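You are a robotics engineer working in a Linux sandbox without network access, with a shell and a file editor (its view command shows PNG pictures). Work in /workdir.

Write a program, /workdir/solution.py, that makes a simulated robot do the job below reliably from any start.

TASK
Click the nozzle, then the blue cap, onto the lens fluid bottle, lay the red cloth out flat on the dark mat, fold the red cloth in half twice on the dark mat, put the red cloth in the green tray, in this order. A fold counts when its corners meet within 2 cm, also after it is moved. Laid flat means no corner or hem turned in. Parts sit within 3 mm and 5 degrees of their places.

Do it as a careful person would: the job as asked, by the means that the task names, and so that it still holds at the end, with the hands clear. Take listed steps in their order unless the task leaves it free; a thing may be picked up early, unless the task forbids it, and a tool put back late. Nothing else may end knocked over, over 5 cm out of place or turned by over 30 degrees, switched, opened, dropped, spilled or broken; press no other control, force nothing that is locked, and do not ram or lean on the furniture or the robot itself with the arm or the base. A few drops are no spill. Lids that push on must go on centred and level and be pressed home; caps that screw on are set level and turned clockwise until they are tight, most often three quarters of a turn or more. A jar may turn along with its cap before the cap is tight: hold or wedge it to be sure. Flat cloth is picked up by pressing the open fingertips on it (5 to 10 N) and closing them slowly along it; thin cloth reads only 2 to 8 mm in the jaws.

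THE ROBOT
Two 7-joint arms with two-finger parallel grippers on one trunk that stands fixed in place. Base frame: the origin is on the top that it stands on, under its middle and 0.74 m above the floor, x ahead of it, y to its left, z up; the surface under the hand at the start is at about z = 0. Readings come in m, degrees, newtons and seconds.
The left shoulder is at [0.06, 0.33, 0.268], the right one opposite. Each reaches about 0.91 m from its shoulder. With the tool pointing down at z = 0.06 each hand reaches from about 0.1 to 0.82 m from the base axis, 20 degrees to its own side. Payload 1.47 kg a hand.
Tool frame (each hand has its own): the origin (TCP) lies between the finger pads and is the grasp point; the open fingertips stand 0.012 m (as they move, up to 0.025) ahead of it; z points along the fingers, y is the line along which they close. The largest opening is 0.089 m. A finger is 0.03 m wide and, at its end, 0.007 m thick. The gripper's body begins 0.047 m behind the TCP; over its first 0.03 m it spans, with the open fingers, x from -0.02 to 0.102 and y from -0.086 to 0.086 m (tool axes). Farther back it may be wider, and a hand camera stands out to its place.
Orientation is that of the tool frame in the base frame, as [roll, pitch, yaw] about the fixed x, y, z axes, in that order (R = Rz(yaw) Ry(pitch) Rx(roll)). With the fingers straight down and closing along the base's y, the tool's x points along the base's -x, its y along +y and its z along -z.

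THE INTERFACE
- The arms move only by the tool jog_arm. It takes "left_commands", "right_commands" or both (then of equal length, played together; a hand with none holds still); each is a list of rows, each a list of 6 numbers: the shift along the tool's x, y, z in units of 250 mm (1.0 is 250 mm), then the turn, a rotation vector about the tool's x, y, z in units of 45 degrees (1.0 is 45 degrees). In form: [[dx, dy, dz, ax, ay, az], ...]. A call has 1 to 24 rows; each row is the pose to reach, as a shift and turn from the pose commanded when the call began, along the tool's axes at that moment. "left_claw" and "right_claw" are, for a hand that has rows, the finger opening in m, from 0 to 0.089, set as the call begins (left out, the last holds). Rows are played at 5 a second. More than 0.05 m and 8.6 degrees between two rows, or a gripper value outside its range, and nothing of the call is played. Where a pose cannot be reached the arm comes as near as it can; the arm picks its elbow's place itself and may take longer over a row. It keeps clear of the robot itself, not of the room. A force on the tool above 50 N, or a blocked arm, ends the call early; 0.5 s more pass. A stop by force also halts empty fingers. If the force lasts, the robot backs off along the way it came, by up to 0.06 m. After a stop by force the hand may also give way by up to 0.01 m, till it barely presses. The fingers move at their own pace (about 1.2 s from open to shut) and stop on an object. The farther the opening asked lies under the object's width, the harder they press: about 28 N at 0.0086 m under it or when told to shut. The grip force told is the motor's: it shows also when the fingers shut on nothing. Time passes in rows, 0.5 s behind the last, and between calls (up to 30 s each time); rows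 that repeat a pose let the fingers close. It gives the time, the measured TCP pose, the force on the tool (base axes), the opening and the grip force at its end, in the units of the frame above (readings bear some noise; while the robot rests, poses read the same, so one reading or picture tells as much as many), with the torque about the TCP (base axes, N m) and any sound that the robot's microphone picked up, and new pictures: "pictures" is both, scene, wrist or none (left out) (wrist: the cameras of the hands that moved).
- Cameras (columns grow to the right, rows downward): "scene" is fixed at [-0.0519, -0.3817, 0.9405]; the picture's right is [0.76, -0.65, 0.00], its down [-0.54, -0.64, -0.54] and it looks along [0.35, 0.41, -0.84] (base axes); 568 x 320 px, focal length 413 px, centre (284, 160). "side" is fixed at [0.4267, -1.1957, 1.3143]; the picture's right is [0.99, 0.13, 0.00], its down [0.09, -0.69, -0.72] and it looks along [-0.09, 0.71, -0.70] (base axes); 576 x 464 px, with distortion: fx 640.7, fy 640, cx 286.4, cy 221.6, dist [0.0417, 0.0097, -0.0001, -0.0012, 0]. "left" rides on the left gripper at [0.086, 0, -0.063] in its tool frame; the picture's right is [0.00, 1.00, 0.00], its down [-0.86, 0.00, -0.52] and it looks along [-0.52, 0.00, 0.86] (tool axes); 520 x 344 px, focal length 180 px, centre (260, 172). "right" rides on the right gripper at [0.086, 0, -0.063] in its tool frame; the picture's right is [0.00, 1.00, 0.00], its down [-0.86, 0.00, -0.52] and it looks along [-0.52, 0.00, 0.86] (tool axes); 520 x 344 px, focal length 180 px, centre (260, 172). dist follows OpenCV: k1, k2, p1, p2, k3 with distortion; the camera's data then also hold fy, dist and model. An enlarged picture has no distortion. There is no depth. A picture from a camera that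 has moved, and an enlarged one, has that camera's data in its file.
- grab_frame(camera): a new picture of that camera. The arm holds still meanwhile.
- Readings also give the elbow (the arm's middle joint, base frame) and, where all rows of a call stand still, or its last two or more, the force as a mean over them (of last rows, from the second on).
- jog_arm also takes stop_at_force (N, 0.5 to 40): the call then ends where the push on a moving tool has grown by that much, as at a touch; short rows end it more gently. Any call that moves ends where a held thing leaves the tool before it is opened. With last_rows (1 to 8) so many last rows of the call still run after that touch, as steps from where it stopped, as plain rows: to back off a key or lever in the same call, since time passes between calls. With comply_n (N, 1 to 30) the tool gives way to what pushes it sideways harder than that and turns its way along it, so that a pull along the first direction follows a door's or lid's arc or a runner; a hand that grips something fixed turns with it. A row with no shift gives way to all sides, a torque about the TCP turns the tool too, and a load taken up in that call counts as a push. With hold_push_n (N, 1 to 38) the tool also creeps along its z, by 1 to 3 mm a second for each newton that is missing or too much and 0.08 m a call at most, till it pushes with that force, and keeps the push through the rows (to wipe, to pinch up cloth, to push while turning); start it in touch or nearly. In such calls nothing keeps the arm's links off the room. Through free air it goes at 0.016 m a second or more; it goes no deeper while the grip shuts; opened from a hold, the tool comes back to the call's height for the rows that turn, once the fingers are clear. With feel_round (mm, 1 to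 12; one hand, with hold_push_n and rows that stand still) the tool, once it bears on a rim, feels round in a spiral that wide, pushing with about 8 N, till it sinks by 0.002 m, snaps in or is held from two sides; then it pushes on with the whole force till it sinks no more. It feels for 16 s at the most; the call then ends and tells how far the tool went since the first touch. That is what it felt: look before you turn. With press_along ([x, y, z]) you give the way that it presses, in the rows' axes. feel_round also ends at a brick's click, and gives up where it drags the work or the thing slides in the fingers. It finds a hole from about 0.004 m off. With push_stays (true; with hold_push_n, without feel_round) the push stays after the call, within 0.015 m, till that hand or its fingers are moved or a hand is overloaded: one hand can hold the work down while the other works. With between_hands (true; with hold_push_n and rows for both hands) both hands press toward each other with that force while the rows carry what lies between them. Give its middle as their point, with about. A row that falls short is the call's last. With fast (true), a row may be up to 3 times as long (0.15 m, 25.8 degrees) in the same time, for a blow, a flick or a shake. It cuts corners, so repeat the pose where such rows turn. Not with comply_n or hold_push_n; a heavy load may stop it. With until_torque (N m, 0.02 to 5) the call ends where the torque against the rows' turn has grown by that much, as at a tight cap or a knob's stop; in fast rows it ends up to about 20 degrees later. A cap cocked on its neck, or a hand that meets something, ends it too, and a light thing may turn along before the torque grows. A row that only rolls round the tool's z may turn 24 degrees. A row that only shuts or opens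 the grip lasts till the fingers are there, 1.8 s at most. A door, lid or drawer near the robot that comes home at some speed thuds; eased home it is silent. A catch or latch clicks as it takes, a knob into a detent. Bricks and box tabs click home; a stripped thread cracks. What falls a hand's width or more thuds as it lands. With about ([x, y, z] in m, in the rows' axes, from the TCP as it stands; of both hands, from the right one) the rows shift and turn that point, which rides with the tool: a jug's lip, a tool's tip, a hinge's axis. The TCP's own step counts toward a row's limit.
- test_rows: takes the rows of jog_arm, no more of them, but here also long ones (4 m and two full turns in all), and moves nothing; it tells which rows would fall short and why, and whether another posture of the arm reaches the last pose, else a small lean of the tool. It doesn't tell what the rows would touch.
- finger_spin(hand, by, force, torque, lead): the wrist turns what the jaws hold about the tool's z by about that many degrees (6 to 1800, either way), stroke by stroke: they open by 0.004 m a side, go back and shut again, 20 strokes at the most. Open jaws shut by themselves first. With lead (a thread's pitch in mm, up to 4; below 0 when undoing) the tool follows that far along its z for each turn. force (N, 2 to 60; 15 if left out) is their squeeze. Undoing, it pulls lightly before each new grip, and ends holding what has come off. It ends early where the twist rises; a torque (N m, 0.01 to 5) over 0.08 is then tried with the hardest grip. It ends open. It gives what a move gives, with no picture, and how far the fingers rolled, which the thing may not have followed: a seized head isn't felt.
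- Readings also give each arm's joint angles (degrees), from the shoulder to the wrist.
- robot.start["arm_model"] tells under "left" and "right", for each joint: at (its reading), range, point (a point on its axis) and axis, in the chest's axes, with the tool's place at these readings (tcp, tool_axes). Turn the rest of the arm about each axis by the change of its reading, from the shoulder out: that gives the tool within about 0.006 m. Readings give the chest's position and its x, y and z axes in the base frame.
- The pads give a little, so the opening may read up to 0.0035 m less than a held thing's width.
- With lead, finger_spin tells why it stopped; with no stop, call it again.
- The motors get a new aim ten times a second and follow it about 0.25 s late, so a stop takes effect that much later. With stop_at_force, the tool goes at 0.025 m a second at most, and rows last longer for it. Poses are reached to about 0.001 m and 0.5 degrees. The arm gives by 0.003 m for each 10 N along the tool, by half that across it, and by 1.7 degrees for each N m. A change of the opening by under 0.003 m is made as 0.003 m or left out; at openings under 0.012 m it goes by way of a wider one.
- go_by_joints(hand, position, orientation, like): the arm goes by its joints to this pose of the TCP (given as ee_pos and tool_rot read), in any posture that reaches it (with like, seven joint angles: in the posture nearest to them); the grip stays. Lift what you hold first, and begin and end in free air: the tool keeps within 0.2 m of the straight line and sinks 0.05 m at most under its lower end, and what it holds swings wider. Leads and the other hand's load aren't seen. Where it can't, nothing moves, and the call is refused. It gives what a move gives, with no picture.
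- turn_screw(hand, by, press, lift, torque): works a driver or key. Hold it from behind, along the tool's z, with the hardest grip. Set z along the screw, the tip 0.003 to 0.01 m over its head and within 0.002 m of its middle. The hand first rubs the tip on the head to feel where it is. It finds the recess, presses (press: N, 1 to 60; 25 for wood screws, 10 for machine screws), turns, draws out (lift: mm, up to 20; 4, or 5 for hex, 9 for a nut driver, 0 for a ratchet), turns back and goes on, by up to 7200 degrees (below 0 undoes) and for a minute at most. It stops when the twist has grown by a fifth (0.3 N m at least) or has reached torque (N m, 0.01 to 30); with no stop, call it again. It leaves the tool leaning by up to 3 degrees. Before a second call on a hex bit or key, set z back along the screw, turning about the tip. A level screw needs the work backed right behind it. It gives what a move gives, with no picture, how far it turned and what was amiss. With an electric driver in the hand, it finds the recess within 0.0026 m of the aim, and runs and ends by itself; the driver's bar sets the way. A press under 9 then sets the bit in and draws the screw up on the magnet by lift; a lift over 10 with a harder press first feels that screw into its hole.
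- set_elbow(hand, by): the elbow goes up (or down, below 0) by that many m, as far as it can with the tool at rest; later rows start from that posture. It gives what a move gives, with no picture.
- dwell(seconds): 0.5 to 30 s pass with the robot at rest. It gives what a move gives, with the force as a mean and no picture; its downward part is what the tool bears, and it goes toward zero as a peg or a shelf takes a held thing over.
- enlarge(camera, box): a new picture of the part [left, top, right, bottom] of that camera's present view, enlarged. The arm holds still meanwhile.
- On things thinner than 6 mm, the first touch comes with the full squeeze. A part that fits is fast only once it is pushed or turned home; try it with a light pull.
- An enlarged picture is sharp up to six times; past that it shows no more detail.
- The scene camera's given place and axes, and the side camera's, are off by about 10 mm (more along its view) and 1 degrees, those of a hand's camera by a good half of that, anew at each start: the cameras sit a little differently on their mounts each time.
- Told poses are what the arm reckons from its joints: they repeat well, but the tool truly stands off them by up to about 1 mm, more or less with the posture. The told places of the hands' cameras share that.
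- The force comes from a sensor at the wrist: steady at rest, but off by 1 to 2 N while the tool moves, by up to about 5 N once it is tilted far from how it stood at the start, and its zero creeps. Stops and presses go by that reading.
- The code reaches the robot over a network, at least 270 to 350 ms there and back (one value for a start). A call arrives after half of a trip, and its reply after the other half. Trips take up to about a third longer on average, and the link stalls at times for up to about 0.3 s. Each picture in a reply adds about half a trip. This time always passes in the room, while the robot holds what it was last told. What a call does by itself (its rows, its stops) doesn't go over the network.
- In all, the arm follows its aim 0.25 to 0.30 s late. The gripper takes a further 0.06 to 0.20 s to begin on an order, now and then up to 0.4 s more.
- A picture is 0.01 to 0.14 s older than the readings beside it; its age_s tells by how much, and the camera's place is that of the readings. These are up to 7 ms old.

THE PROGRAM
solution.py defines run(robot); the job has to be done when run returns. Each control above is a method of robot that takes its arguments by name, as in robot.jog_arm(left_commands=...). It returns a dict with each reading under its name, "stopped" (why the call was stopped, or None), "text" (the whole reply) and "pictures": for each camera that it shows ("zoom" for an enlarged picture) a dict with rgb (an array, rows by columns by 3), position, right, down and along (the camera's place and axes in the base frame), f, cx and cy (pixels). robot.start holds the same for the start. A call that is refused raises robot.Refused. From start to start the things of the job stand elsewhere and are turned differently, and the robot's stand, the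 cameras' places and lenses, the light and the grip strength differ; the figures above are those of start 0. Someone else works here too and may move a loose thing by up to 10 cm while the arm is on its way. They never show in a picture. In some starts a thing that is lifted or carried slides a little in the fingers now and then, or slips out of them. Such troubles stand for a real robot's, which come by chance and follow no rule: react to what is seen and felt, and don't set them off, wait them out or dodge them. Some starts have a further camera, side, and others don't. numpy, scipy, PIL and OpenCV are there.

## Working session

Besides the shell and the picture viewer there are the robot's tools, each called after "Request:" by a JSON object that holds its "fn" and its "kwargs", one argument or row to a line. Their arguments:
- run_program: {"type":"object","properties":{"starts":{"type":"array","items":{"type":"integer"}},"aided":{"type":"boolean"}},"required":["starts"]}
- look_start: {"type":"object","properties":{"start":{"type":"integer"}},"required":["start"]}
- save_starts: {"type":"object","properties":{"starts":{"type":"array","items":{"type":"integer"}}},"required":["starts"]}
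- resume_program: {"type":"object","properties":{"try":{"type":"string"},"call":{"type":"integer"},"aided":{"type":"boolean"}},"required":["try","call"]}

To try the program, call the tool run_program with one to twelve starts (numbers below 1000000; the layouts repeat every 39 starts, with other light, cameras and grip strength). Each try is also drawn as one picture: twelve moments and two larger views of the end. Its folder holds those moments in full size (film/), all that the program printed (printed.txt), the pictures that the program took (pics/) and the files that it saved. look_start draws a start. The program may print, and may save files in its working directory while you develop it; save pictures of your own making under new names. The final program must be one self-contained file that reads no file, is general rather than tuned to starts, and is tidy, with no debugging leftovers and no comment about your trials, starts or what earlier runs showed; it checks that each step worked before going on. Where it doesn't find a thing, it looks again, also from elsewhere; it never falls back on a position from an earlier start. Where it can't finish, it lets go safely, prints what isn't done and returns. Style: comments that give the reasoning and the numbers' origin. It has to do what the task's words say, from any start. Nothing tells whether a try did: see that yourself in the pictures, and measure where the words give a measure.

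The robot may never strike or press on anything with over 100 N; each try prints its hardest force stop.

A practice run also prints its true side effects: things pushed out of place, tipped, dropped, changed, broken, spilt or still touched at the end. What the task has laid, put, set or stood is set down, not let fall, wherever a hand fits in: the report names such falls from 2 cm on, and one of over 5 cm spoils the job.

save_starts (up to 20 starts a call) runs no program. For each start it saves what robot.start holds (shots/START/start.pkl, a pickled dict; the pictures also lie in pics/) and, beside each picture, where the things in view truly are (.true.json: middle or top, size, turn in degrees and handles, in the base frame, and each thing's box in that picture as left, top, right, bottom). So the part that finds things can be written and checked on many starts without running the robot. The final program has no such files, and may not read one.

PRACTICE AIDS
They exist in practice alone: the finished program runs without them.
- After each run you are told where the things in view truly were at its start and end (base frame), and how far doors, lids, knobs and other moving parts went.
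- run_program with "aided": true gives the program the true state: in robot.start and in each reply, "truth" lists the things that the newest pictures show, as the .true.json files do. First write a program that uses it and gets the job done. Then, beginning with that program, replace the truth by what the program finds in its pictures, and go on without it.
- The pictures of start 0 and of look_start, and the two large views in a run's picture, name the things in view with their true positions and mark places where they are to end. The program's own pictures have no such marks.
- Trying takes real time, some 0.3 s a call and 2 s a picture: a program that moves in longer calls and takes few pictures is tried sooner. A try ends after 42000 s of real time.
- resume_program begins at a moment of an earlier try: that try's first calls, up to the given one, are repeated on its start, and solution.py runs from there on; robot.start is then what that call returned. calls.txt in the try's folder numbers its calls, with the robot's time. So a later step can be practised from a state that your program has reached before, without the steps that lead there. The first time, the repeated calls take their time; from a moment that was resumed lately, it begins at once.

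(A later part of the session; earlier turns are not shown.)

```bash
cd /workdir && ls && ls dev tools && wc -l dev/*.py && cat build.sh && cat dev/motion.py
```

```text
__pycache__
build.sh
dev
pics
queue.txt
runs
shots
solution.py
start0
tools
views
dev:
aid.py
aid2.py
aid3.py
assemble.py
bench.py
cloth.py
cloth_v2.py
cloth_v3.py
clothsee.py
devtools.py
e1.py
e2.py
e3.py
e4.py
flatten.py
flatten_v2.py
fold.py
fold2x.py
fold_v2.py
fold_v3.py
lib0.py
motion.py
old_cloth.py
r10.py
r11.py
r12.py
r13.py
r14.py
r15.py
r16.py
r17.py
r6.py
r7.py
r8.py
r9.py
res.py
space.py
things.py
vision.py
x1.py
x2.py
x3.py
x4.py
x5.py
x6.py
x7.py
xbase.py

tools:
armgap.py
c0.py
common.py
crop.py
dry.py
f2.py
flow.py
grid.py
lay.py
ld.py
mesh.py
mont.py
pinches.py
plan.py
seq.py
sheet.py
steps.py
t_cal.py
t_cal2.py
t_m.py
t_mat.py
t_plan.py
tips.py
top.py
vs.py
    37 dev/aid.py
    13 dev/aid2.py
    26 dev/aid3.py
   344 dev/assemble.py
   126 dev/bench.py
   179 dev/cloth.py
   176 dev/cloth_v2.py
   184 dev/cloth_v3.py
   135 dev/clothsee.py
    40 dev/devtools.py
    23 dev/e1.py
    24 dev/e2.py
    24 dev/e3.py
    18 dev/e4.py
   302 dev/flatten.py
   284 dev/flatten_v2.py
   247 dev/fold.py
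    86 dev/fold2x.py
   173 dev/fold_v2.py
   193 dev/fold_v3.py
    92 dev/lib0.py
   215 dev/motion.py
   410 dev/old_cloth.py
    34 dev/r10.py
    17 dev/r11.py
    46 dev/r12.py
     9 dev/r13.py
    26 dev/r14.py
    57 dev/r15.py
    48 dev/r16.py
    34 dev/r17.py
     3 dev/r6.py
     9 dev/r7.py
    27 dev/r8.py
    43 dev/r9.py
    21 dev/res.py
    75 dev/space.py
   137 dev/things.py
   226 dev/vision.py
    37 dev/x1.py
    18 dev/x2.py
    34 dev/x3.py
    56 dev/x4.py
   133 dev/x5.py
   110 dev/x6.py
    69 dev/x7.py
    34 dev/xbase.py
  4654 total
#!/bin/sh
cd /workdir; f=""; for p in "$@"; do f="$f dev/$p.py"; done; cat $f > solution.py; python3 -m py_compile solution.py
import collections
import itertools

import cv2
import numpy as np
from scipy import ndimage, optimize
from scipy.spatial.transform import Rotation

HANDS = ("left", "right")
OTHER = {"left": "right", "right": "left"}
SHOULDER = {"left": np.array([0.06, 0.33, 0.268]), "right": np.array([0.06, -0.33, 0.268])}
ROW_TIME = 0.2      # rows are played at 5 a second
MAX_ROWS = 24       # rows in one call
OPEN = 0.089        # largest opening of the jaws


class Failed(Exception):
    """A step did not work; the message says which."""


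def unit(v):
    v = np.asarray(v, float)
    return v / max(np.linalg.norm(v), 1e-12)


def dist(a, b):
    return float(np.linalg.norm(np.subtract(a, b)))


def azimuth(v):
    return float(np.degrees(np.arctan2(v[1], v[0])))


def heading(degrees):
    return np.array([np.cos(np.radians(degrees)), np.sin(np.radians(degrees))])


def left_of(v):
    return np.array([-v[1], v[0]])


def wrap(degrees, period=360.0):
    return (degrees + period / 2) % period - period / 2


class Pose:
    """A pose of the tool: the TCP, the azimuth of the camera's side (yaw), and a lean.

    The yaw is not wrapped, so it also says which way round the wrist has to turn. The lean is a
    level vector, in degrees, toward which the fingers point away from straight down.
    """

    def __init__(self, xy, z, yaw, lean=(0.0, 0.0)):
        self.p = np.array([xy[0], xy[1], z], float)
        self.yaw = float(yaw)
        self.lean = np.array(lean, float)

    @property
    def xy(self):
        return self.p[:2]

    @property
    def z(self):
        return self.p[2]

    @property
    def R(self):
        tip = Rotation.from_rotvec([self.lean[1], -self.lean[0], 0.0], degrees=True)
        return (tip * Rotation.from_euler("xyz", [180, 0, self.yaw], degrees=True)).as_matrix()

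    @staticmethod
    def from_matrix(p, R, yaw_near):
        lean = unit(R[:2, 2]) * np.degrees(np.arccos(np.clip(-R[2, 2], -1, 1)))
        upright = Rotation.from_rotvec([-lean[1], lean[0], 0.0], degrees=True).as_matrix() @ R
        return Pose(p, p[2], yaw_near + wrap(azimuth(upright[:, 0]) - yaw_near), lean)

    def but(self, xy=None, z=None, yaw=None, lean=None):
        return Pose(self.xy if xy is None else xy, self.z if z is None else z,
                    self.yaw if yaw is None else yaw, self.lean if lean is None else lean)

    def toward(self, other, t):
        p = self.p + (other.p - self.p) * t
        return Pose(p, p[2], self.yaw + (other.yaw - self.yaw) * t,
                    self.lean + (other.lean - self.lean) * t)


def arm_azimuth(hand, xy):
    return azimuth(np.asarray(xy)[:2] - SHOULDER[hand][:2])


def arm_radius(hand, xy):
    return dist(np.asarray(xy)[:2], SHOULDER[hand][:2])


def wrist_yaw(hand, xy, yaw, period=360.0):
    """The equal of this yaw that leaves the last joint nearest the middle of its range."""
    middle = arm_azimuth(hand, xy)
    return middle + wrap(yaw - middle, period)


def stretch(hand, pose):
    """Distance from shoulder to wrist centre (arm model: 0.247 m up the tool, 0.076 m inward)."""
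    along = pose.R[:, 2]
    flange = pose.p - 0.247 * along - SHOULDER[hand]
    return float(np.linalg.norm(flange - 0.076 * unit(flange - along * (flange @ along))))


def within_reach(hand, pose):
    """The pose, leant outward or inward as far as the arm needs.

    By the arm model the wrist can be 0.135 to 0.649 m from the shoulder; these limits leave some bend.
    """
    outward = heading(arm_azimuth(hand, pose.xy)) * (1 if stretch(hand, pose) > 0.4 else -1)
    for lean in range(0, 70, 2):
        leant = pose.but(lean=pose.lean + outward * lean)
        if 0.155 < stretch(hand, leant) < 0.62:
            break
    return leant


class Arms:
    """The robot's two arms, moved in base coordinates."""

    def __init__(self, robot):
        self.robot = robot
        self.reading = robot.start
        self.aim = {hand: self.measured(hand) for hand in HANDS}
        self.pushed = set()
        self.snaps = 0

    def note(self, reply):
        if "left_ee_pos" in reply:
            self.reading = reply
            self.snaps += reply["text"].count("snap")
        return reply

    def measured(self, hand):
        p = np.array(self.reading[hand + "_ee_pos"], float)
        R = Rotation.from_euler("xyz", self.reading[hand + "_tool_rot"], degrees=True).as_matrix()
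        # The last joint tells which turn the wrist is on; the two arms are mirror images.
        joint = self.reading[hand + "_joint angles"][6]
        return Pose.from_matrix(p, R, arm_azimuth(hand, p) + (joint if hand == "left" else -joint))

    def opening(self, hand):
        return self.reading[hand + "_grip_width"]

    def force(self, hand):
        return np.array(self.reading[hand + "_contact_force"], float)

    def rows(self, hand, poses):
        p, R = self.aim[hand].p, self.aim[hand].R
        return [[*map(float, R.T @ (pose.p - p) / 0.25),
                 *map(float, Rotation.from_matrix(R.T @ pose.R).as_rotvec(degrees=True) / 45)]
                for pose in poses]

    def play(self, paths, claw=None, **options):
        """Play equally long lists of poses, one a row. True if they were all reached."""
        for first in range(0, len(next(iter(paths.values()))), MAX_ROWS):
            call = dict(options)
            for hand, path in paths.items():
                call[hand + "_commands"] = self.rows(hand, path[first:first + MAX_ROWS])
                if claw is not None and first == 0:
                    call[hand + "_claw"] = float(claw[hand] if isinstance(claw, dict) else claw)
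            reply = self.note(self.robot.jog_arm(**call))
            cut = bool(reply["stopped"]) or "out of reach" in reply["text"]
            for hand, path in paths.items():
                # A held push leaves the commanded pose deeper than the tool, by an untold amount;
                # the two agree again once the tool has been moved into free air.
                last = path[first:first + MAX_ROWS][-1]
                if "hold_push_n" in options:
                    self.pushed.add(hand)
                    last = self.measured(hand)
                elif hand in self.pushed and last.z > self.aim[hand].z + 0.01:
                    self.pushed.remove(hand)
                    last = self.measured(hand)
                self.aim[hand] = self.measured(hand) if cut else last
            if cut:
                return False
        return True

    def move(self, goals, speed=0.22, turn=40.0, rest=0, **options):
        """Go through poses (a pose or a list for each hand) in straight lines, the hands in step."""
        goals = {hand: goal if isinstance(goal, list) else [goal] for hand, goal in goals.items()}
        paths = {hand: [self.aim[hand]] for hand in goals}
        for leg in zip(*goals.values()):
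            starts = [path[-1] for path in paths.values()]
            seconds = max(max(dist(a.p, b.p) / speed, (abs(a.yaw - b.yaw) + dist(a.lean, b.lean)) / turn)
                          for a, b in zip(starts, leg))
            count = max(1, int(np.ceil(seconds / ROW_TIME)))
            for path, a, b in zip(paths.values(), starts, leg):
                path += [a.toward(b, step / count) for step in range(1, count + 1)]
        done = self.play({hand: path[1:] + path[-1:] * rest for hand, path in paths.items()}, **options)
        if not done and "left the tool" in self.reading["text"] and all(len(goal) == 1 for goal in goals.values()):
            # The robot also says so when fingers merely come off a thing; the grips are checked afterwards.
            return self.move(goals, speed, turn, rest, **options)
        return done

    def swing(self, hand, pose):
        """Go through free air by the joints, to the posture with the elbow straight up.

        Left to themselves over many moves, the elbows wander outward until they meet a wall.
        """
        side = 1 if hand == "right" else -1
        bearing, radius = arm_azimuth(hand, pose.xy), arm_radius(hand, pose.xy)
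        # Shoulder, elbow and wrist pitch need only be rough; these hold for a hand held high.
        like = [side * bearing, 170 * (radius - 0.47), 0, 195 - 190 * radius, 0, 75, side * (bearing - pose.yaw)]
        turn = Rotation.from_matrix(pose.R).as_euler("xyz", degrees=True)
        reply = self.note(self.robot.go_by_joints(hand=hand, position=pose.p.tolist(), orientation=turn.tolist(),
                                                  like=[float(angle) for angle in like]))
        self.aim[hand] = self.measured(hand)
        self.pushed.discard(hand)
        return not reply["stopped"]

    def stay(self, hands, rows=1, **options):
        return self.play({hand: [self.aim[hand]] * rows for hand in hands}, **options)
```

```bash
cd /workdir && cat dev/space.py && cat dev/bench.py
```

```text
def body(hand, pose):
    """Balls (x, y, z, radius) that cover the arm at this pose, with its elbow up.

    The hand's sizes are those told for the gripper and its camera; upper arm (0.298 m) and forearm
    (0.351 m) come from the arm model.
    """
    R, shoulder = pose.R, SHOULDER[hand]
    own = np.array([[0, 0, 0.005, 0.025], [0, 0.055, -0.055, 0.032], [0, -0.055, -0.055, 0.032],
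                    [0.075, 0.025, -0.075, 0.035], [0.075, -0.025, -0.075, 0.035],
                    [0, 0, -0.09, 0.05], [0, 0, -0.14, 0.05], [0, 0, -0.19, 0.05], [0, 0, -0.25, 0.055]])
    flange = pose.p - 0.247 * R[:, 2] - shoulder
    wrist = flange - 0.076 * unit(flange - R[:, 2] * (flange @ R[:, 2]))
    span = np.linalg.norm(wrist)
    along = (0.298 ** 2 - 0.351 ** 2 + span ** 2) / (2 * span)
    up = unit(np.array([0, 0, span ** 2]) - wrist * wrist[2])
    elbow = wrist / span * along + up * np.sqrt(max(0.298 ** 2 - along ** 2, 0))
    links = np.vstack([np.linspace(wrist, elbow, 7), np.linspace(elbow, 0 * elbow, 6)[1:]]) + shoulder
    return np.vstack([np.c_[pose.p + own[:, :3] @ R.T, own[:, 3]], np.c_[links, np.full(len(links), 0.06)]])


def gap(balls, others):
    between = np.linalg.norm(balls[:, None, :3] - others[None, :, :3], axis=2)
    return float((between - balls[:, None, 3] - others[None, :, 3]).min())


def post(xy, height, radius):
    return np.array([[xy[0], xy[1], z, radius] for z in np.arange(0, height + 0.001, radius)])


class Room:
    """What is known of the table: the mat, the tray and the places of the small things."""

    def __init__(self):
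        self.mat = self.tray = None
        self.things = {}

    def rim(self):
        """Balls that cover the tray's rim."""
        corners = self.tray.corners()
        points = np.linspace(corners, np.roll(corners, 1, axis=0), 12).reshape(-1, 2)
        return np.c_[points, np.full((len(points), 2), TRAY_HEIGHT / 2)]

    def before_wall(self, balls):
        """A wall stands 10 cm behind the mat, and further right a window sill juts out to 6 cm."""
        free = np.where(balls[:, 1] - balls[:, 3] < self.mat.middle[1] - 0.1, 0.055, 0.085)
        return float((self.mat.middle[0] + self.mat.size[0] / 2 + free - balls[:, 0] - balls[:, 3]).min())

    def off_wall(self, hand, pose):
        """The pose, leant back about the fingertips as far as the arm's reach and the wall ask for."""
        for lean in range(0, 36, 3):
            leant = within_reach(hand, pose.but(lean=pose.lean + (lean, 0)))
            leant = leant.but(xy=pose.xy - FINGERTIP * (leant.R - pose.R)[:2, 2])
            if self.before_wall(body(hand, leant)) > 0.003:
                break
        return leant

    def arm_room(self, hand, pose):
        """How far, in m, an arm at this pose is from the ends of its joints, the wall and the robot's posts."""
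        own = body(hand, pose)
        return min(0.645 - stretch(hand, pose), stretch(hand, pose) - 0.138,
                   (168 - abs(pose.yaw - arm_azimuth(hand, pose.xy))) / 1000, self.before_wall(own),
                   gap(own[:9], np.vstack([post((0, 0), 0.3, 0.035), post(SHOULDER[hand], 0.27, 0.065)])))

    def margin(self, poses):
        """The least room, in m, that hands at work on the cloth have at these poses; below 0 they can't be there."""
        balls = {hand: body(hand, pose) for hand, pose in poses.items()}
        room = [gap(*balls.values())] if len(balls) == 2 else []
        for hand, pose in poses.items():
            room += [self.arm_room(hand, pose), arm_radius(hand, pose.xy) - 0.15,
                     gap(balls[hand], post(self.things["bottle"], 0.08, 0.026)) - 0.01]
            if pose.z < 0.055:
                room += [abs(self.tray.outside(pose.xy)) - 0.025, gap(balls[hand][1:9], self.rim())]
        return min(room)

FINGERTIP = 0.025   # nearly shut, the fingertips stand this far ahead of the TCP
CLEAR = 0.20        # at this height the fingers pass over everything on the table
# Views of the table before the robot (hand, place and height of the camera, yaw), each wrist turned three ways.
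SURVEY = (("right", (0.36, 0.0), 0.36, -80), ("right", (0.26, -0.03), 0.40, 10), ("right", (0.28, 0.03), 0.42, 100),
          ("left", (0.38, 0.18), 0.45, 0), ("left", (0.36, 0.12), 0.36, -100), ("left", (0.38, 0.25), 0.40, 90))


def by_fingertips(hand, xy, yaw, lean=(0.0, 0.0)):
    """The pose whose shut fingertips touch the table at xy."""
    pose = within_reach(hand, Pose(xy, FINGERTIP, wrist_yaw(hand, xy, yaw), lean))
    return pose.but(xy=pose.xy - FINGERTIP * pose.R[:2, 2])


def astride(hand, xy, yaw, lean=(0.0, 0.0)):
    """The pose whose open fingertips touch the table to both sides of xy.

    For reach it may only lean along the gap between them, or one finger would stay in the air. It
    then stands on the fingers' rear corners, 15 mm from their middle, so it goes forward for that.
    """
    yaw = wrist_yaw(hand, xy, yaw)
    for more in sorted(range(-39, 40, 3), key=abs):
        pose = Pose(xy + heading(yaw) * np.clip(more / 600, -0.01, 0.01), FINGERTIP, yaw, lean + heading(yaw) * more)
        pose = pose.but(xy=pose.xy - FINGERTIP * pose.R[:2, 2])
        if 0.148 < stretch(hand, pose) < 0.635:
            return pose
    return Pose(xy, FINGERTIP, yaw, lean)


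class Bench(Arms):
    """The arms with their cameras, and what they have found out about the table."""

    def __init__(self, robot):
        super().__init__(robot)
        self.room = Room()
        self.mounts = {hand: np.zeros(6) for hand in HANDS}
        # Where a hand waits: high, on its own side, out of the other hand's way and view.
        self.parking = {"left": Pose((0.26, 0.48), 0.28, 10), "right": Pose((0.33, -0.27), 0.30, 0)}

    def go(self, hand, pose):
        """Take an empty hand to a pose high over the table, with its fingers open."""
        if self.aim[hand].z < CLEAR - 0.01 or self.opening(hand) < OPEN - 0.005:
            self.move({hand: self.aim[hand].but(z=max(CLEAR, self.aim[hand].z))}, claw=OPEN)
        try:
            self.swing(hand, pose)
        except self.robot.Refused:
            if self.room.mat is None or self.room.before_wall(body(hand, within_reach(hand, pose))) > 0:
                self.move({hand: within_reach(hand, pose)}, rest=1, stop_at_force=15)

    def park(self, hand):
        if dist(self.aim[hand].p, self.parking[hand].p) > 0.01:
            self.go(hand, self.parking[hand])

    def picture(self, hand):
        """A new picture. The camera's told place strays from the told tool by a millimetre, so it is worked out anew."""
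        data = self.note(self.robot.grab_frame(camera=hand))["pictures"][hand]
        pose = self.measured(hand)
        return Picture({**data, "position": pose.p + pose.R @ CAMERA_IN_TOOL}, self.mounts[hand])

    def close_up(self, hand, picture, points, border=8):
        """An enlarged picture of the part of the present view that holds these points."""
        pixels = picture.project(points)
        low = np.maximum(pixels.min(axis=0) - border, 0)
        high = np.minimum(pixels.max(axis=0) + border, picture.rgb.shape[1::-1])
        box = [int(edge) for edge in (*low, *high)]
        data = self.robot.enlarge(camera=hand, box=box)["pictures"]["zoom"]
        return Picture({**data, "position": picture.data["position"]}, self.mounts[hand])

    def look(self, hand, xy, height, yaw):
        if self.room.mat is not None:
            # The walls behind the mat and to its left leave no room to look from farther out.
            xy = np.minimum(xy, self.room.mat.middle + (0.17, 0.25))
        self.park(OTHER[hand])
        self.go(hand, camera_over(hand, xy, height, yaw))
        return self.picture(hand)

    def survey(self):
        """Find the mat and the tray, and calibrate both hand cameras on the mat's edges."""
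        self.park("left")
        views = []
        for aside in (0.0, -0.06, 0.06):
            for hand, (x, y), height, yaw in SURVEY:
                views.append((hand, self.look(hand, (x, y + aside), height, yaw).data))
            mat = find_mat([Picture(data) for _, data in views])
            if mat is not None:
                mounts, mat, error = calibrate(views, mat)
                LOG("CALIB", error, mat.middle, mat.size, mounts)  #DEV
                if error < 0.6 and dist(mat.size, MAT_SIZE) < 0.015:
                    self.mounts, self.room.mat = mounts, mat
                    self.parking["left"] = Pose((0.26, max(0.48, mat.middle[1] + 0.36)), 0.28, 10)
                    return self.find_tray()
        raise Failed("the dark mat is nowhere in sight")

    def find_tray(self):
        """Look for the tray beside the mat, and measure it from straight above."""
        mat = self.room.mat
        around = mat.middle + (0.1, -0.35) if self.room.tray is None else self.room.tray.middle
        for turn in (0, 0, -30, 30, 0):
            tray = spot_tray(self.look("right", around, 0.42, turn), mat)
            if tray is None:
                around = around + (-0.06, turn / 200)
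            elif dist(tray.middle, around) < 0.07 and np.abs(tray.size - TRAY_SIZE).max() < 0.012:
                self.room.tray = Rectangle(tray.middle, tray.yaw, (TRAY_SIZE, TRAY_SIZE))
                LOG("TRAY", tray.middle, tray.yaw, tray.size, tr(self, "green tray"))  #DEV
                return
            else:
                around = np.minimum(tray.middle, mat.middle + 0.2)
        # With the cloth over its rim the tray can't be measured, and its last place stands.
        if self.room.tray is None:
            raise Failed("the green tray is nowhere in sight")

    def touch(self, hand, pose, thickness=0.012):
        """Lower the hand at this place until the fingertips meet what lies there, no thicker than told."""
        # The force reading wavers while the tool moves, so a stop in mid-air is no touch.
        for _ in range(3):
            self.move({hand: pose.but(z=FINGERTIP - 0.02)}, speed=0.025, stop_at_force=3)
            if self.aim[hand].z < FINGERTIP + thickness:
                return True
        return False

    def shift(self, hands, by=(0.0, 0.0), up=0.0, **options):
        return self.move({hand: self.aim[hand].but(xy=self.aim[hand].xy + by, z=self.aim[hand].z + up)
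                          for hand in hands}, **options)

    def rise(self, hands, z=CLEAR, **options):
        return self.move({hand: within_reach(hand, self.aim[hand].but(z=z)) for hand in hands}, **options)
```

```bash
cd /workdir && cat dev/cloth.py && cat dev/fold.py
```

```text
# The cloth bends in lengths of about 15 mm. Fingers set this far apart raise a sharp ridge even when
# they stand 7 mm off; from 50 mm a piece may wedge flat across the jaws, and at 34 mm none rises.
RIDGE = 0.043


def midpoint(poses):
    return (poses["left"].xy + poses["right"].xy) / 2


def bearing(poses):
    """Azimuth of the line from the right hand to the left."""
    return azimuth(poses["left"].xy - poses["right"].xy)


def width(poses):
    return dist(poses["left"].xy, poses["right"].xy)


def carried(poses, middle, z, turn=0.0, wider=0.0):
    """Two hands moved as one body: turned about their middle, which goes to a new place."""
    spin = np.array([heading(turn), left_of(heading(turn))]).T
    offsets = {hand: spin @ (pose.xy - midpoint(poses)) for hand, pose in poses.items()}
    return {hand: Pose(middle + offsets[hand] + unit(offsets[hand]) * wider / 2, z, pose.yaw + turn, spin @ pose.lean)
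            for hand, pose in poses.items()}


def tipped(pose, lean, height):
    """The hand leant further about its fingertips, which go to this height."""
    leant = pose.but(lean=pose.lean + lean)
    p = np.array([*(pose.p + FINGERTIP * pose.R[:, 2])[:2], height]) - FINGERTIP * leant.R[:, 2]
    return leant.but(xy=p, z=p[2])


def upright(poses):
    return {hand: pose.but(lean=(0, 0)) for hand, pose in poses.items()}


def eased(poses):
    """Two-hand poses, leant as far as the arms need to reach them and to keep clear of each other."""
    poses = {hand: within_reach(hand, pose) for hand, pose in poses.items()}
    right, left = poses["right"], body("left", poses["left"])
    # The mat lies before the left shoulder, so it is the right wrist that has to keep back.
    for lean in range(0, 25, 3):
        leant = tipped(right, heading(arm_azimuth("right", right.xy) + 25) * lean, right.z + FINGERTIP * right.R[2, 2])
        if gap(left, body("right", leant)) > 0.008:
            break
    return {"left": poses["left"], "right": leant}


def above(poses):
    """Where hands come to their grips and leave them: high over them, and close hands 6 cm farther apart."""
    if len(poses) == 2:
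        return eased(carried(poses, midpoint(poses), CLEAR, wider=np.clip(0.27 - width(poses), 0, 0.06)))
    return {hand: within_reach(hand, pose.but(z=CLEAR)) for hand, pose in poses.items()}


def by_hand(steps):
    """A list of two-hand poses as two lists of poses."""
    steps = [eased(step) for step in steps]
    return {hand: [step[hand] for step in steps] for hand in HANDS}


def strain(poses):
    """A small cost for leaning and for wrists far from the middle of their range, in m of room."""
    return sum(np.linalg.norm(pose.lean) / 5000 + abs(pose.yaw - arm_azimuth(hand, pose.xy)) / 100000
               for hand, pose in poses.items())


class ClothWork:
    """What all work on the cloth needs: seeing it, pinching it and letting it go."""

    def __init__(self, bench):
        self.bench, self.room = bench, bench.room

    def view(self, tag=""):
        """The cloth's shape, from above and enlarged."""
        bench, mat = self.bench, self.room.mat
        around = self.room.things["cloth"]
        for turn in (20, -25, 70, 0):
            hand = "right" if around[1] < mat.middle[1] - 0.24 else "left"
            yaw = arm_azimuth(hand, around) + (turn if hand == "left" else -turn)
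            picture = bench.look(hand, around, 0.42, yaw)
            shape = find_cloth(picture, mat, around, 0.4, 0.002)
            if shape is None:
                around = mat.middle if hand == "right" else mat.middle - (0.1, 0.45)
                continue
            around = self.room.things["cloth"] = shape.middle
            if shape.whole:
                break
        if shape is None:
            raise Failed("the red cloth is nowhere in sight")
        picture = bench.close_up(hand, picture, at_height(shape.line, 0.002))
        shape = find_cloth(picture, mat, shape.middle, 0.26) or shape
        label(self, shape, picture, hand, tag)  #DEV
        return shape

    def hover(self, poses):
        """Bring the hands over their grips, each from its outer side; a hand with none waits aside."""
        bench = self.bench
        for hand in HANDS:
            if hand not in poses or (hand == "right" and dist(bench.aim[hand].xy, poses.get("left", poses[hand]).xy) < 0.3):
                bench.park(hand)
        for hand, pose in sorted(above(poses).items()):
            bench.go(hand, pose)

    def set_on(self, poses, opening, thickness=0.012):
        """Set the fingertips, opened so far, on the cloth."""
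        self.bench.move({hand: pose.but(z=0.05) for hand, pose in poses.items()}, claw=opening, rest=1)
        for hand, pose in poses.items():
            self.bench.touch(hand, pose, thickness)

    def nip(self, poses, opening, push, rows):
        """Set the open fingertips on the cloth, press for so many rows, and shut them; returns the hands that hold it."""
        self.set_on(poses, opening)
        if rows:
            self.bench.stay(poses, rows, hold_push_n=push)
        self.bench.stay(poses, 2, hold_push_n=push, claw=0.0055)
        return self.shut(poses)

    def pinch(self, poses):
        """Pinch up the top layer of cloth under each hand; returns the hands that hold it.

        Shut before the push has built up, the fingers take only the top layer. A hand that gets
        nothing tries once more: wider, firmer and a little farther in.
        """
        self.hover(poses)
        held = self.nip(poses, 0.045, 6, 0)
        empty = {hand: pose.but(xy=pose.xy + 0.007 * unit(self.room.things["cloth"] - pose.xy))
                 for hand, pose in poses.items() if hand not in held}
        if empty:
            self.nip(empty, 0.06, 9, 2)
        return self.holding(poses)

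    def draw_in(self, poses, push, steps=3):
        """Close the fingers in steps along the cloth, under a push that has built up before."""
        for opening in np.linspace(RIDGE, 0.0055, steps + 1)[1:]:
            self.bench.move({hand: pose.but(z=self.bench.aim[hand].z) for hand, pose in poses.items()},
                            rest=1, hold_push_n=push, claw=opening)

    def shut(self, hands):
        self.bench.stay(hands, claw=0.0)
        self.bench.shift(hands, up=0.02, speed=0.1, rest=1)
        LOG("PINCH", [(h, self.bench.opening(h), self.bench.reading[h + "_grasp_force"]) for h in hands])  #DEV
        return self.holding(hands)

    def holding(self, hands):
        # One layer of cloth reads about 1 mm in the jaws.
        return [hand for hand in hands if self.bench.opening(hand) > 0.0006]

    def unpinch(self, hands, way=(0.0, 0.0), over=0.004, opening=0.055):
        """Open under a light push, the rear finger standing still: that draws the ridge out flat again."""
        bench, goals = self.bench, {}
        bench.move({hand: bench.aim[hand].but(z=FINGERTIP + over) for hand in hands}, speed=0.1)
        bench.stay(hands, 2, hold_push_n=5)
        for hand in hands:
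            pose = bench.aim[hand]
            jaws = heading(pose.yaw + 90)
            goals[hand] = pose.but(xy=pose.xy + jaws * np.clip(0.04 * jaws @ way, -0.025, 0.025))
        bench.move(goals, speed=0.03, rest=2, claw=opening, hold_push_n=5)
        self.withdraw(hands)

    def withdraw(self, hands):
        self.bench.shift(hands, up=0.04, speed=0.1)
        self.bench.move(above({hand: self.bench.aim[hand] for hand in hands}), claw=OPEN)

    def grip_room(self, poses):
        """The least room that the hands have at these grips and on their way down to them."""
        room = self.room.margin(poses)
        return min(room, self.room.margin(above(poses)) + 0.005) if room > -0.01 else room

    def path_room(self, steps):
        """The least room that the hands, and the cloth that hangs between them, have along a path."""
        room = []
        for step in steps:
            line = np.linspace(step["left"].xy, step["right"].xy, 12)
            near = np.linalg.norm(line - self.room.things["bottle"], axis=1).min()
            room += [self.room.margin(eased(step)), near - 0.05 if step["left"].z < 0.35 else 1]
        return min(room)


class Folder(ClothWork):
    """Folds the flat cloth twice and takes it to the tray.

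    Each fold pinches the middle line at both ends and lifts it: the halves then hang face to face,
    corner on corner, and are drawn down onto the mat together.
    """

    def fold_path(self, poses, ridge, end, thickness, tilt):
        """Two-hand poses that lift a pinched ridge, turn it to an azimuth and lay it down at `end`.

        Where the layers bend out of the jaws, the upper ones take the shorter way and so stick out
        behind. The fingers are therefore tipped back at the end, which lessens that bend.
        """
        way, turn, middle = heading(ridge - 90), wrap(ridge - bearing(poses)), midpoint(poses)
        hang = [carried(poses, middle + (end - way * 0.235 - middle) * t, 0.20, turn * t) for t in np.linspace(0, 1, 4)]
        # The fingertips' distance before the ridge's last place, their height and their share of the tilt.
        lay = ((0.235, 0.165, 0), (0.225, 0.135, 0), (0.16, 0.115, 0), (0.065, thickness + 0.03, 1), (0.022, thickness + 0.003, 1))
        lay = [{hand: tipped(pose, -way * tilt * share, height) for hand, pose in carried(poses, end - way * before, 0, turn).items()}
               for before, height, share in lay]
        # Going on a little with the jaws ajar, the rear finger brushes the ridge down.
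        return hang, lay, {hand: pose.but(xy=pose.xy + way * 0.033, z=pose.z + 0.004) for hand, pose in lay[-1].items()}

    def lay_fold(self, poses, ridge, end, thickness, tilt):
        bench, way = self.bench, heading(ridge - 90)
        hang, lay, brush = self.fold_path(poses, ridge, end, thickness, tilt)
        bench.move(by_hand(hang + lay[:1]), speed=0.1, turn=25, rest=3)
        offsets(self, "hung", way)  #DEV
        bench.move(by_hand(lay[1:]), speed=0.12, turn=30, rest=1)
        offsets(self, "laid", way)  #DEV
        bench.stay(HANDS, 2, claw=0.022)
        bench.move(by_hand([brush, carried(brush, midpoint(brush), 0.09)]), speed=0.08)
        bench.move(above(carried(hang[-1], midpoint(brush) - way * 0.04, CLEAR)))
        offsets(self, "released", way)  #DEV
        self.room.things["cloth"] = end - way * SIDE / 4
        return way

    def strip_places(self):
        """Ridge azimuths and places for the first fold that keep the strip on the mat and free, best first."""
        mat, places = self.room.mat, []
        # The strip is left aslant, so that for the second fold the hands stand side by side.
        for ridge in (105, 115, 125, 133):
            for middle in mat.middle + np.mgrid[-0.04:0.09:0.02, -0.09:0.08:0.02].reshape(2, -1).T:
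                strip = Rectangle(middle, ridge, (SIDE, SIDE / 2))
                rim = np.linspace(strip.corners(), np.roll(strip.corners(), 1, axis=0), 6)
                if mat.outside(rim).max() < -0.015 and self.room.tray.outside(rim).min() > 0.025 \
                        and strip.outside(self.room.things["bottle"]) > 0.06:
                    places.append((dist(middle, (0.41, 0.14)) + abs(ridge - 125) / 300, ridge, middle))
        return [(ridge, middle + heading(ridge - 90) * SIDE / 4) for _, ridge, middle in sorted(places, key=lambda p: p[0])]

    def plan_strip(self, shape, tilt):
        """Grips, ridge azimuth and place for the first fold, or None."""
        grips = []
        for side in range(4):
            start, end = shape.lane(side, 0.5)
            across = unit(end - start)
            first, last = shape.span(start, end)
            ends = [start + across * run for run in (last - 0.015, first + 0.015)]
            for flips in ((0, 180), (180, 180), (0, 0), (180, 0)):
                poses = {hand: astride(hand, xy, azimuth(across) + flip) for hand, xy, flip in zip(HANDS, ends, flips)}
                if abs(wrap(azimuth(across) - 115)) < 70 and self.grip_room(poses) > 0.002:
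                    grips.append(poses)
        for ridge, end in self.strip_places():
            for poses in sorted(grips, key=lambda poses: abs(wrap(bearing(poses) - ridge))):
                hang, lay, brush = self.fold_path(poses, ridge, end, 0.006, tilt)
                if all(self.path_room([step]) > 0.001 for step in (brush, lay[0], lay[2], hang[0])):
                    return poses, ridge, end
        return None

    def fold_once(self, shape):
        """Fold the flat cloth to a strip; returns the direction of its closed edge, or None."""
        for tilt in (V.pick("tilt1", (0, 30)), 0):
            plan = self.plan_strip(shape, tilt)
            if plan is not None:
                break
        else:
            return None
        poses, ridge, end = plan
        LOG("FOLD1", ridge, end, round(bearing(poses)), "tilt", tilt); sort_corners(self, shape, poses)  #DEV
        mark(self, [p.xy for p in poses.values()], "fold1")  #DEV
        self.hover(poses)
        self.set_on(poses, RIDGE)
        self.bench.stay(HANDS, 3, hold_push_n=7)
        self.draw_in(poses, 7)
        self.shut(HANDS)
        if not self.ridges(0.0008, 0.0008):
            return None
        self.bench.move(carried(poses, midpoint(poses), 0.10), speed=0.1, rest=1)
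        offsets(self, "tent", heading(bearing(poses) - 90))  #DEV
        return self.lay_fold(carried(poses, midpoint(poses), 0.10, wider=0.003), ridge, end, 0.006, tilt)

    def ridges(self, *least):
        """Whether the left and the right jaws read at least so much, and neither is wedged; if not, they let go."""
        if all(low <= self.bench.opening(hand) < 0.006 for hand, low in zip(HANDS, least)):
            return True
        self.unpinch(HANDS, over=0.006, opening=0.05)
        return False

    def plan_packet(self, poses, tilt):
        """Ridge azimuth and place for the second fold, so that the packet faces a free way to the tray."""
        mat, tray, options = self.room.mat, self.room.tray, []
        for ridge in range(-10, 50, 5):
            way = heading(ridge - 90)
            for middle in mat.middle + np.mgrid[-0.10:0.14:0.03, -0.15:0.12:0.03].reshape(2, -1).T:
                packet = Rectangle(middle, ridge, (SIDE / 2, SIDE / 2))
                end, course = middle + way * SIDE / 4, azimuth(tray.middle - middle)
                route = np.linspace(middle - way * 0.12, tray.middle, 12)
                if mat.outside(packet.corners()).max() > -0.015 or tray.outside(end) < 0.09 or mat.outside(route[0]) > 0:
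                    continue
                near = np.linalg.norm(route - self.room.things["bottle"], axis=1).min()
                cost = abs(wrap(course - azimuth(way))) + 0.5 * abs(wrap(course - tray.yaw, 90)) \
                    + 40 * dist(middle, tray.middle) + 2000 * max(0, 0.14 - near) + 1.3 * max(0, 25 - ridge)
                options.append((cost, ridge, end))
        for cost, ridge, end in sorted(options, key=lambda option: option[0]):
            hang, lay, brush = self.fold_path(poses, ridge, end, 0.012, tilt)
            if all(self.path_room([step]) > 0.002 for step in [brush] + lay[::-1] + hang):
                LOG("PACKET cost %.0f" % cost, ridge, end, "turn %.0f" % wrap(azimuth(tray.middle - end) - ridge + 90), "tilt", tilt)  #DEV
                return ridge, end, 0.012, tilt
        return None

    def fold_again(self, shape, closed):
        """Fold the strip to a packet; returns the direction of the new closed edge, or None."""
        start, end = max((shape.lane(side, 0.5) for side in range(4)), key=lambda lane: unit(lane[1] - lane[0]) @ closed)
        across = unit(end - start)
        first, last = shape.span(start, end)
        options = []
        for lean, flip in np.ndindex(6, 2):
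            # The hands stand only 0.11 m apart, so they lean away from each other.
            poses = {"left": astride("left", start + across * (last - 0.015), azimuth(across), -across * (4 + 4 * lean)),
                     "right": astride("right", start + across * (first + 0.016), azimuth(across) + 180 * flip, across * (1 + lean))}
            room = self.grip_room(poses)
            options.append((min(room, 0.008) - lean / 1000 + flip / 2000, room, poses))
        _, room, poses = max(options, key=lambda option: option[0])
        plan = next(filter(None, (self.plan_packet(poses, tilt) for tilt in (V.pick("tilt", (25, 40)), 15, 0))), None)
        LOG("FOLD2", "room %.3f" % room, "lean", [p.lean.round() for p in poses.values()], "ridge %.0f" % azimuth(across), "width %.3f" % (last - first)); sort_corners(self, shape, poses)  #DEV
        if room < -0.003 or plan is None:
            return None
        mark(self, [p.xy for p in poses.values()], "fold2")  #DEV
        self.pinch_strip(poses, across)
        # Two nested ridges read about 3.3 mm and one alone 2 mm; at the closed edge the layers can't part.
        if not self.ridges(0.0015, 0.0026):
            return None
        self.bench.move(carried(poses, midpoint(poses), 0.085), speed=0.08, rest=1)
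        offsets(self, "tent", -left_of(across))  #DEV
        return self.lay_fold(poses, *plan)

    def pinch_strip(self, poses, across):
        """Pinch both layers of the strip: the left hand at its closed edge, the right at its open one.

        At the open edge the lower layer would stay behind. So the left hand goes first and pulls its
        ridge lightly, which makes both layers rise alike between the right hand's fingers.
        """
        bench = self.bench
        self.hover(poses)
        self.set_on(poses, RIDGE)
        bench.stay(["right"], 3, hold_push_n=9)
        bench.stay(["left"], 3, hold_push_n=7)
        self.draw_in({"left": poses["left"]}, 7, 2)
        bench.stay(["left"], claw=0.0)
        bench.shift(["left"], up=0.025, speed=0.05, stop_at_force=2.5)
        bench.shift(["left"], across * 0.015, speed=0.01, stop_at_force=2)
        self.draw_in({"right": poses["right"]}, 9)
        bench.stay(["right"], claw=0.0)
        bench.move({hand: pose.but(z=0.05) for hand, pose in poses.items()}, speed=0.06, rest=1)
        LOG("PINCH", [(h, bench.opening(h), bench.reading[h + "_grasp_force"]) for h in HANDS])  #DEV

    @staticmethod
    def closed_side(shape, front):
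        return max(range(4), key=lambda side: unit(np.diff(shape.lane(side, 0.5), axis=0)[0]) @ front)

    def tug(self, shape, front, shares, run, floor=0.0):
        """Draw folded cloth a little way by its closed edge, flat, so that every layer is pulled straight."""
        bench, side, options = self.bench, self.closed_side(shape, front), []
        front = unit(np.diff(shape.lane(side, 0.5), axis=0)[0])
        inset = V.pick("inset", (0.007, 0.012))
        places = [back + unit(edge - back) * (shape.span(back, edge)[1] - inset)
                  for back, edge in (shape.lane(side, share) for share in shares)]
        for hands in itertools.permutations(HANDS, len(places)):
            for turns in itertools.product((90, -90), repeat=len(places)):
                poses = {hand: by_fingertips(hand, xy, azimuth(front) + turn) for hand, xy, turn in zip(hands, places, turns)}
                last = {hand: pose.but(xy=pose.xy + front * run) for hand, pose in poses.items()}
                room = min(self.grip_room(poses), self.grip_room(last))
                options.append((min(room, 0.015) - strain(poses), room, poses, last))
        _, room, poses, last = max(options, key=lambda option: option[0])
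        LOG("TUG room %.3f" % room, list(poses), run)  #DEV
        if room < -0.003:
            return False
        mark(self, places, "tug")  #DEV
        offsets(self, "t0", front)  #DEV
        self.hover(poses)
        self.set_on(poses, 0.0, 0.014 + floor)
        bench.stay(poses, 2, hold_push_n=2.5)
        bench.move({hand: pose.but(z=bench.aim[hand].z) for hand, pose in last.items()}, speed=0.03, rest=1, hold_push_n=2.5)
        self.withdraw(poses)
        offsets(self, "t1", front)  #DEV
        return True

    def tray_path(self, grip, front, length, tilt):
        """Poses that draw a packet, held at its front and so long behind the grip, low over the tray's rim."""
        tray, way = self.room.tray, unit(self.room.tray.middle - grip.xy)
        turn, path = wrap(azimuth(way) - azimuth(front)), []
        for xy in np.linspace(grip.xy, tray.middle + way * (length / 2 - 0.015), 16)[1:]:
            # Lower than 0.08 m the packet snags on the rim and takes the light tray along.
            run, coming = dist(xy, grip.xy), (xy - tray.middle) @ way < 0
            z = min(0.05 + run * 0.6, np.interp(tray.outside(xy), (-0.1, -0.04), (0.05, 0.10)) if coming else 0.05)
            pose = Pose(xy, z, grip.yaw + turn * (1 - np.exp(-run / 0.1)))
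            path.append(self.room.off_wall("right", tipped(pose, -way * tilt * min(run / 0.15, 1), z - FINGERTIP)))
        return path[:-1] + [path[-1].but(z=path[-1].z - 0.005)], way

    def to_tray(self, shape, front):
        """Take the packet by the middle of its closed edge and draw it into the tray; returns that way, or None."""
        bench, hand = self.bench, "right"
        back, edge = shape.lane(self.closed_side(shape, front), 0.5)
        front = unit(edge - back)
        first, last = shape.span(back, edge)
        opening, options = 0.045, []
        for turn, tilt in itertools.product((90, -90), (V.pick("tilt3", (0, 30)), 0)):
            # One finger stands off the cloth and scoops the edge up against the other, which stays where it is.
            pose = astride(hand, back + front * (last - 0.0165), azimuth(front) + turn, -front * 6)
            shut = pose.but(xy=pose.xy - front * (opening - 0.0055) / 2)
            path, way = self.tray_path(shut, front, (shut.xy - back) @ front - first, tilt)
            room = min(self.room.margin({hand: step}) for step in [pose] + path)
            options.append((min(room, 0.003) + room / 100 + tilt / 20000, room, pose, shut, path, way, tilt))
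        _, room, pose, shut, path, way, tilt = max(options, key=lambda option: option[0])
        mark(self, [pose.xy], "carry"); LOG("CARRY room %.3f" % room, "tilt", tilt, "lean", path[-1].lean)  #DEV
        if room < -0.005:
            return None
        offsets(self, "c0", front)  #DEV
        self.hover({hand: pose})
        self.set_on({hand: pose}, opening, 0.018)
        bench.stay([hand], 3, hold_push_n=7)
        for share in (0.25, 0.5, 0.75, 1.0):
            bench.move({hand: pose.toward(shut, share).but(z=bench.aim[hand].z)},
                       rest=1, hold_push_n=7, claw=opening - share * (opening - 0.0055))
        if not self.shut([hand]):
            self.unpinch([hand])
            return None
        offsets(self, "c1", front)  #DEV
        bench.move({hand: path}, speed=0.06, rest=1)
        offsets(self, "c2", way)  #DEV
        bench.stay([hand], 2, claw=0.022)
        clear = path[-1].but(xy=path[-1].xy + way * 0.015, z=0.05)
        bench.move({hand: [self.room.off_wall(hand, step) for step in (clear, clear.but(z=CLEAR, lean=(0, 0)))]}, speed=0.1)
        offsets(self, "c3", way)  #DEV
        self.room.things["cloth"] = path[-1].xy - way * 0.06
        return way
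```

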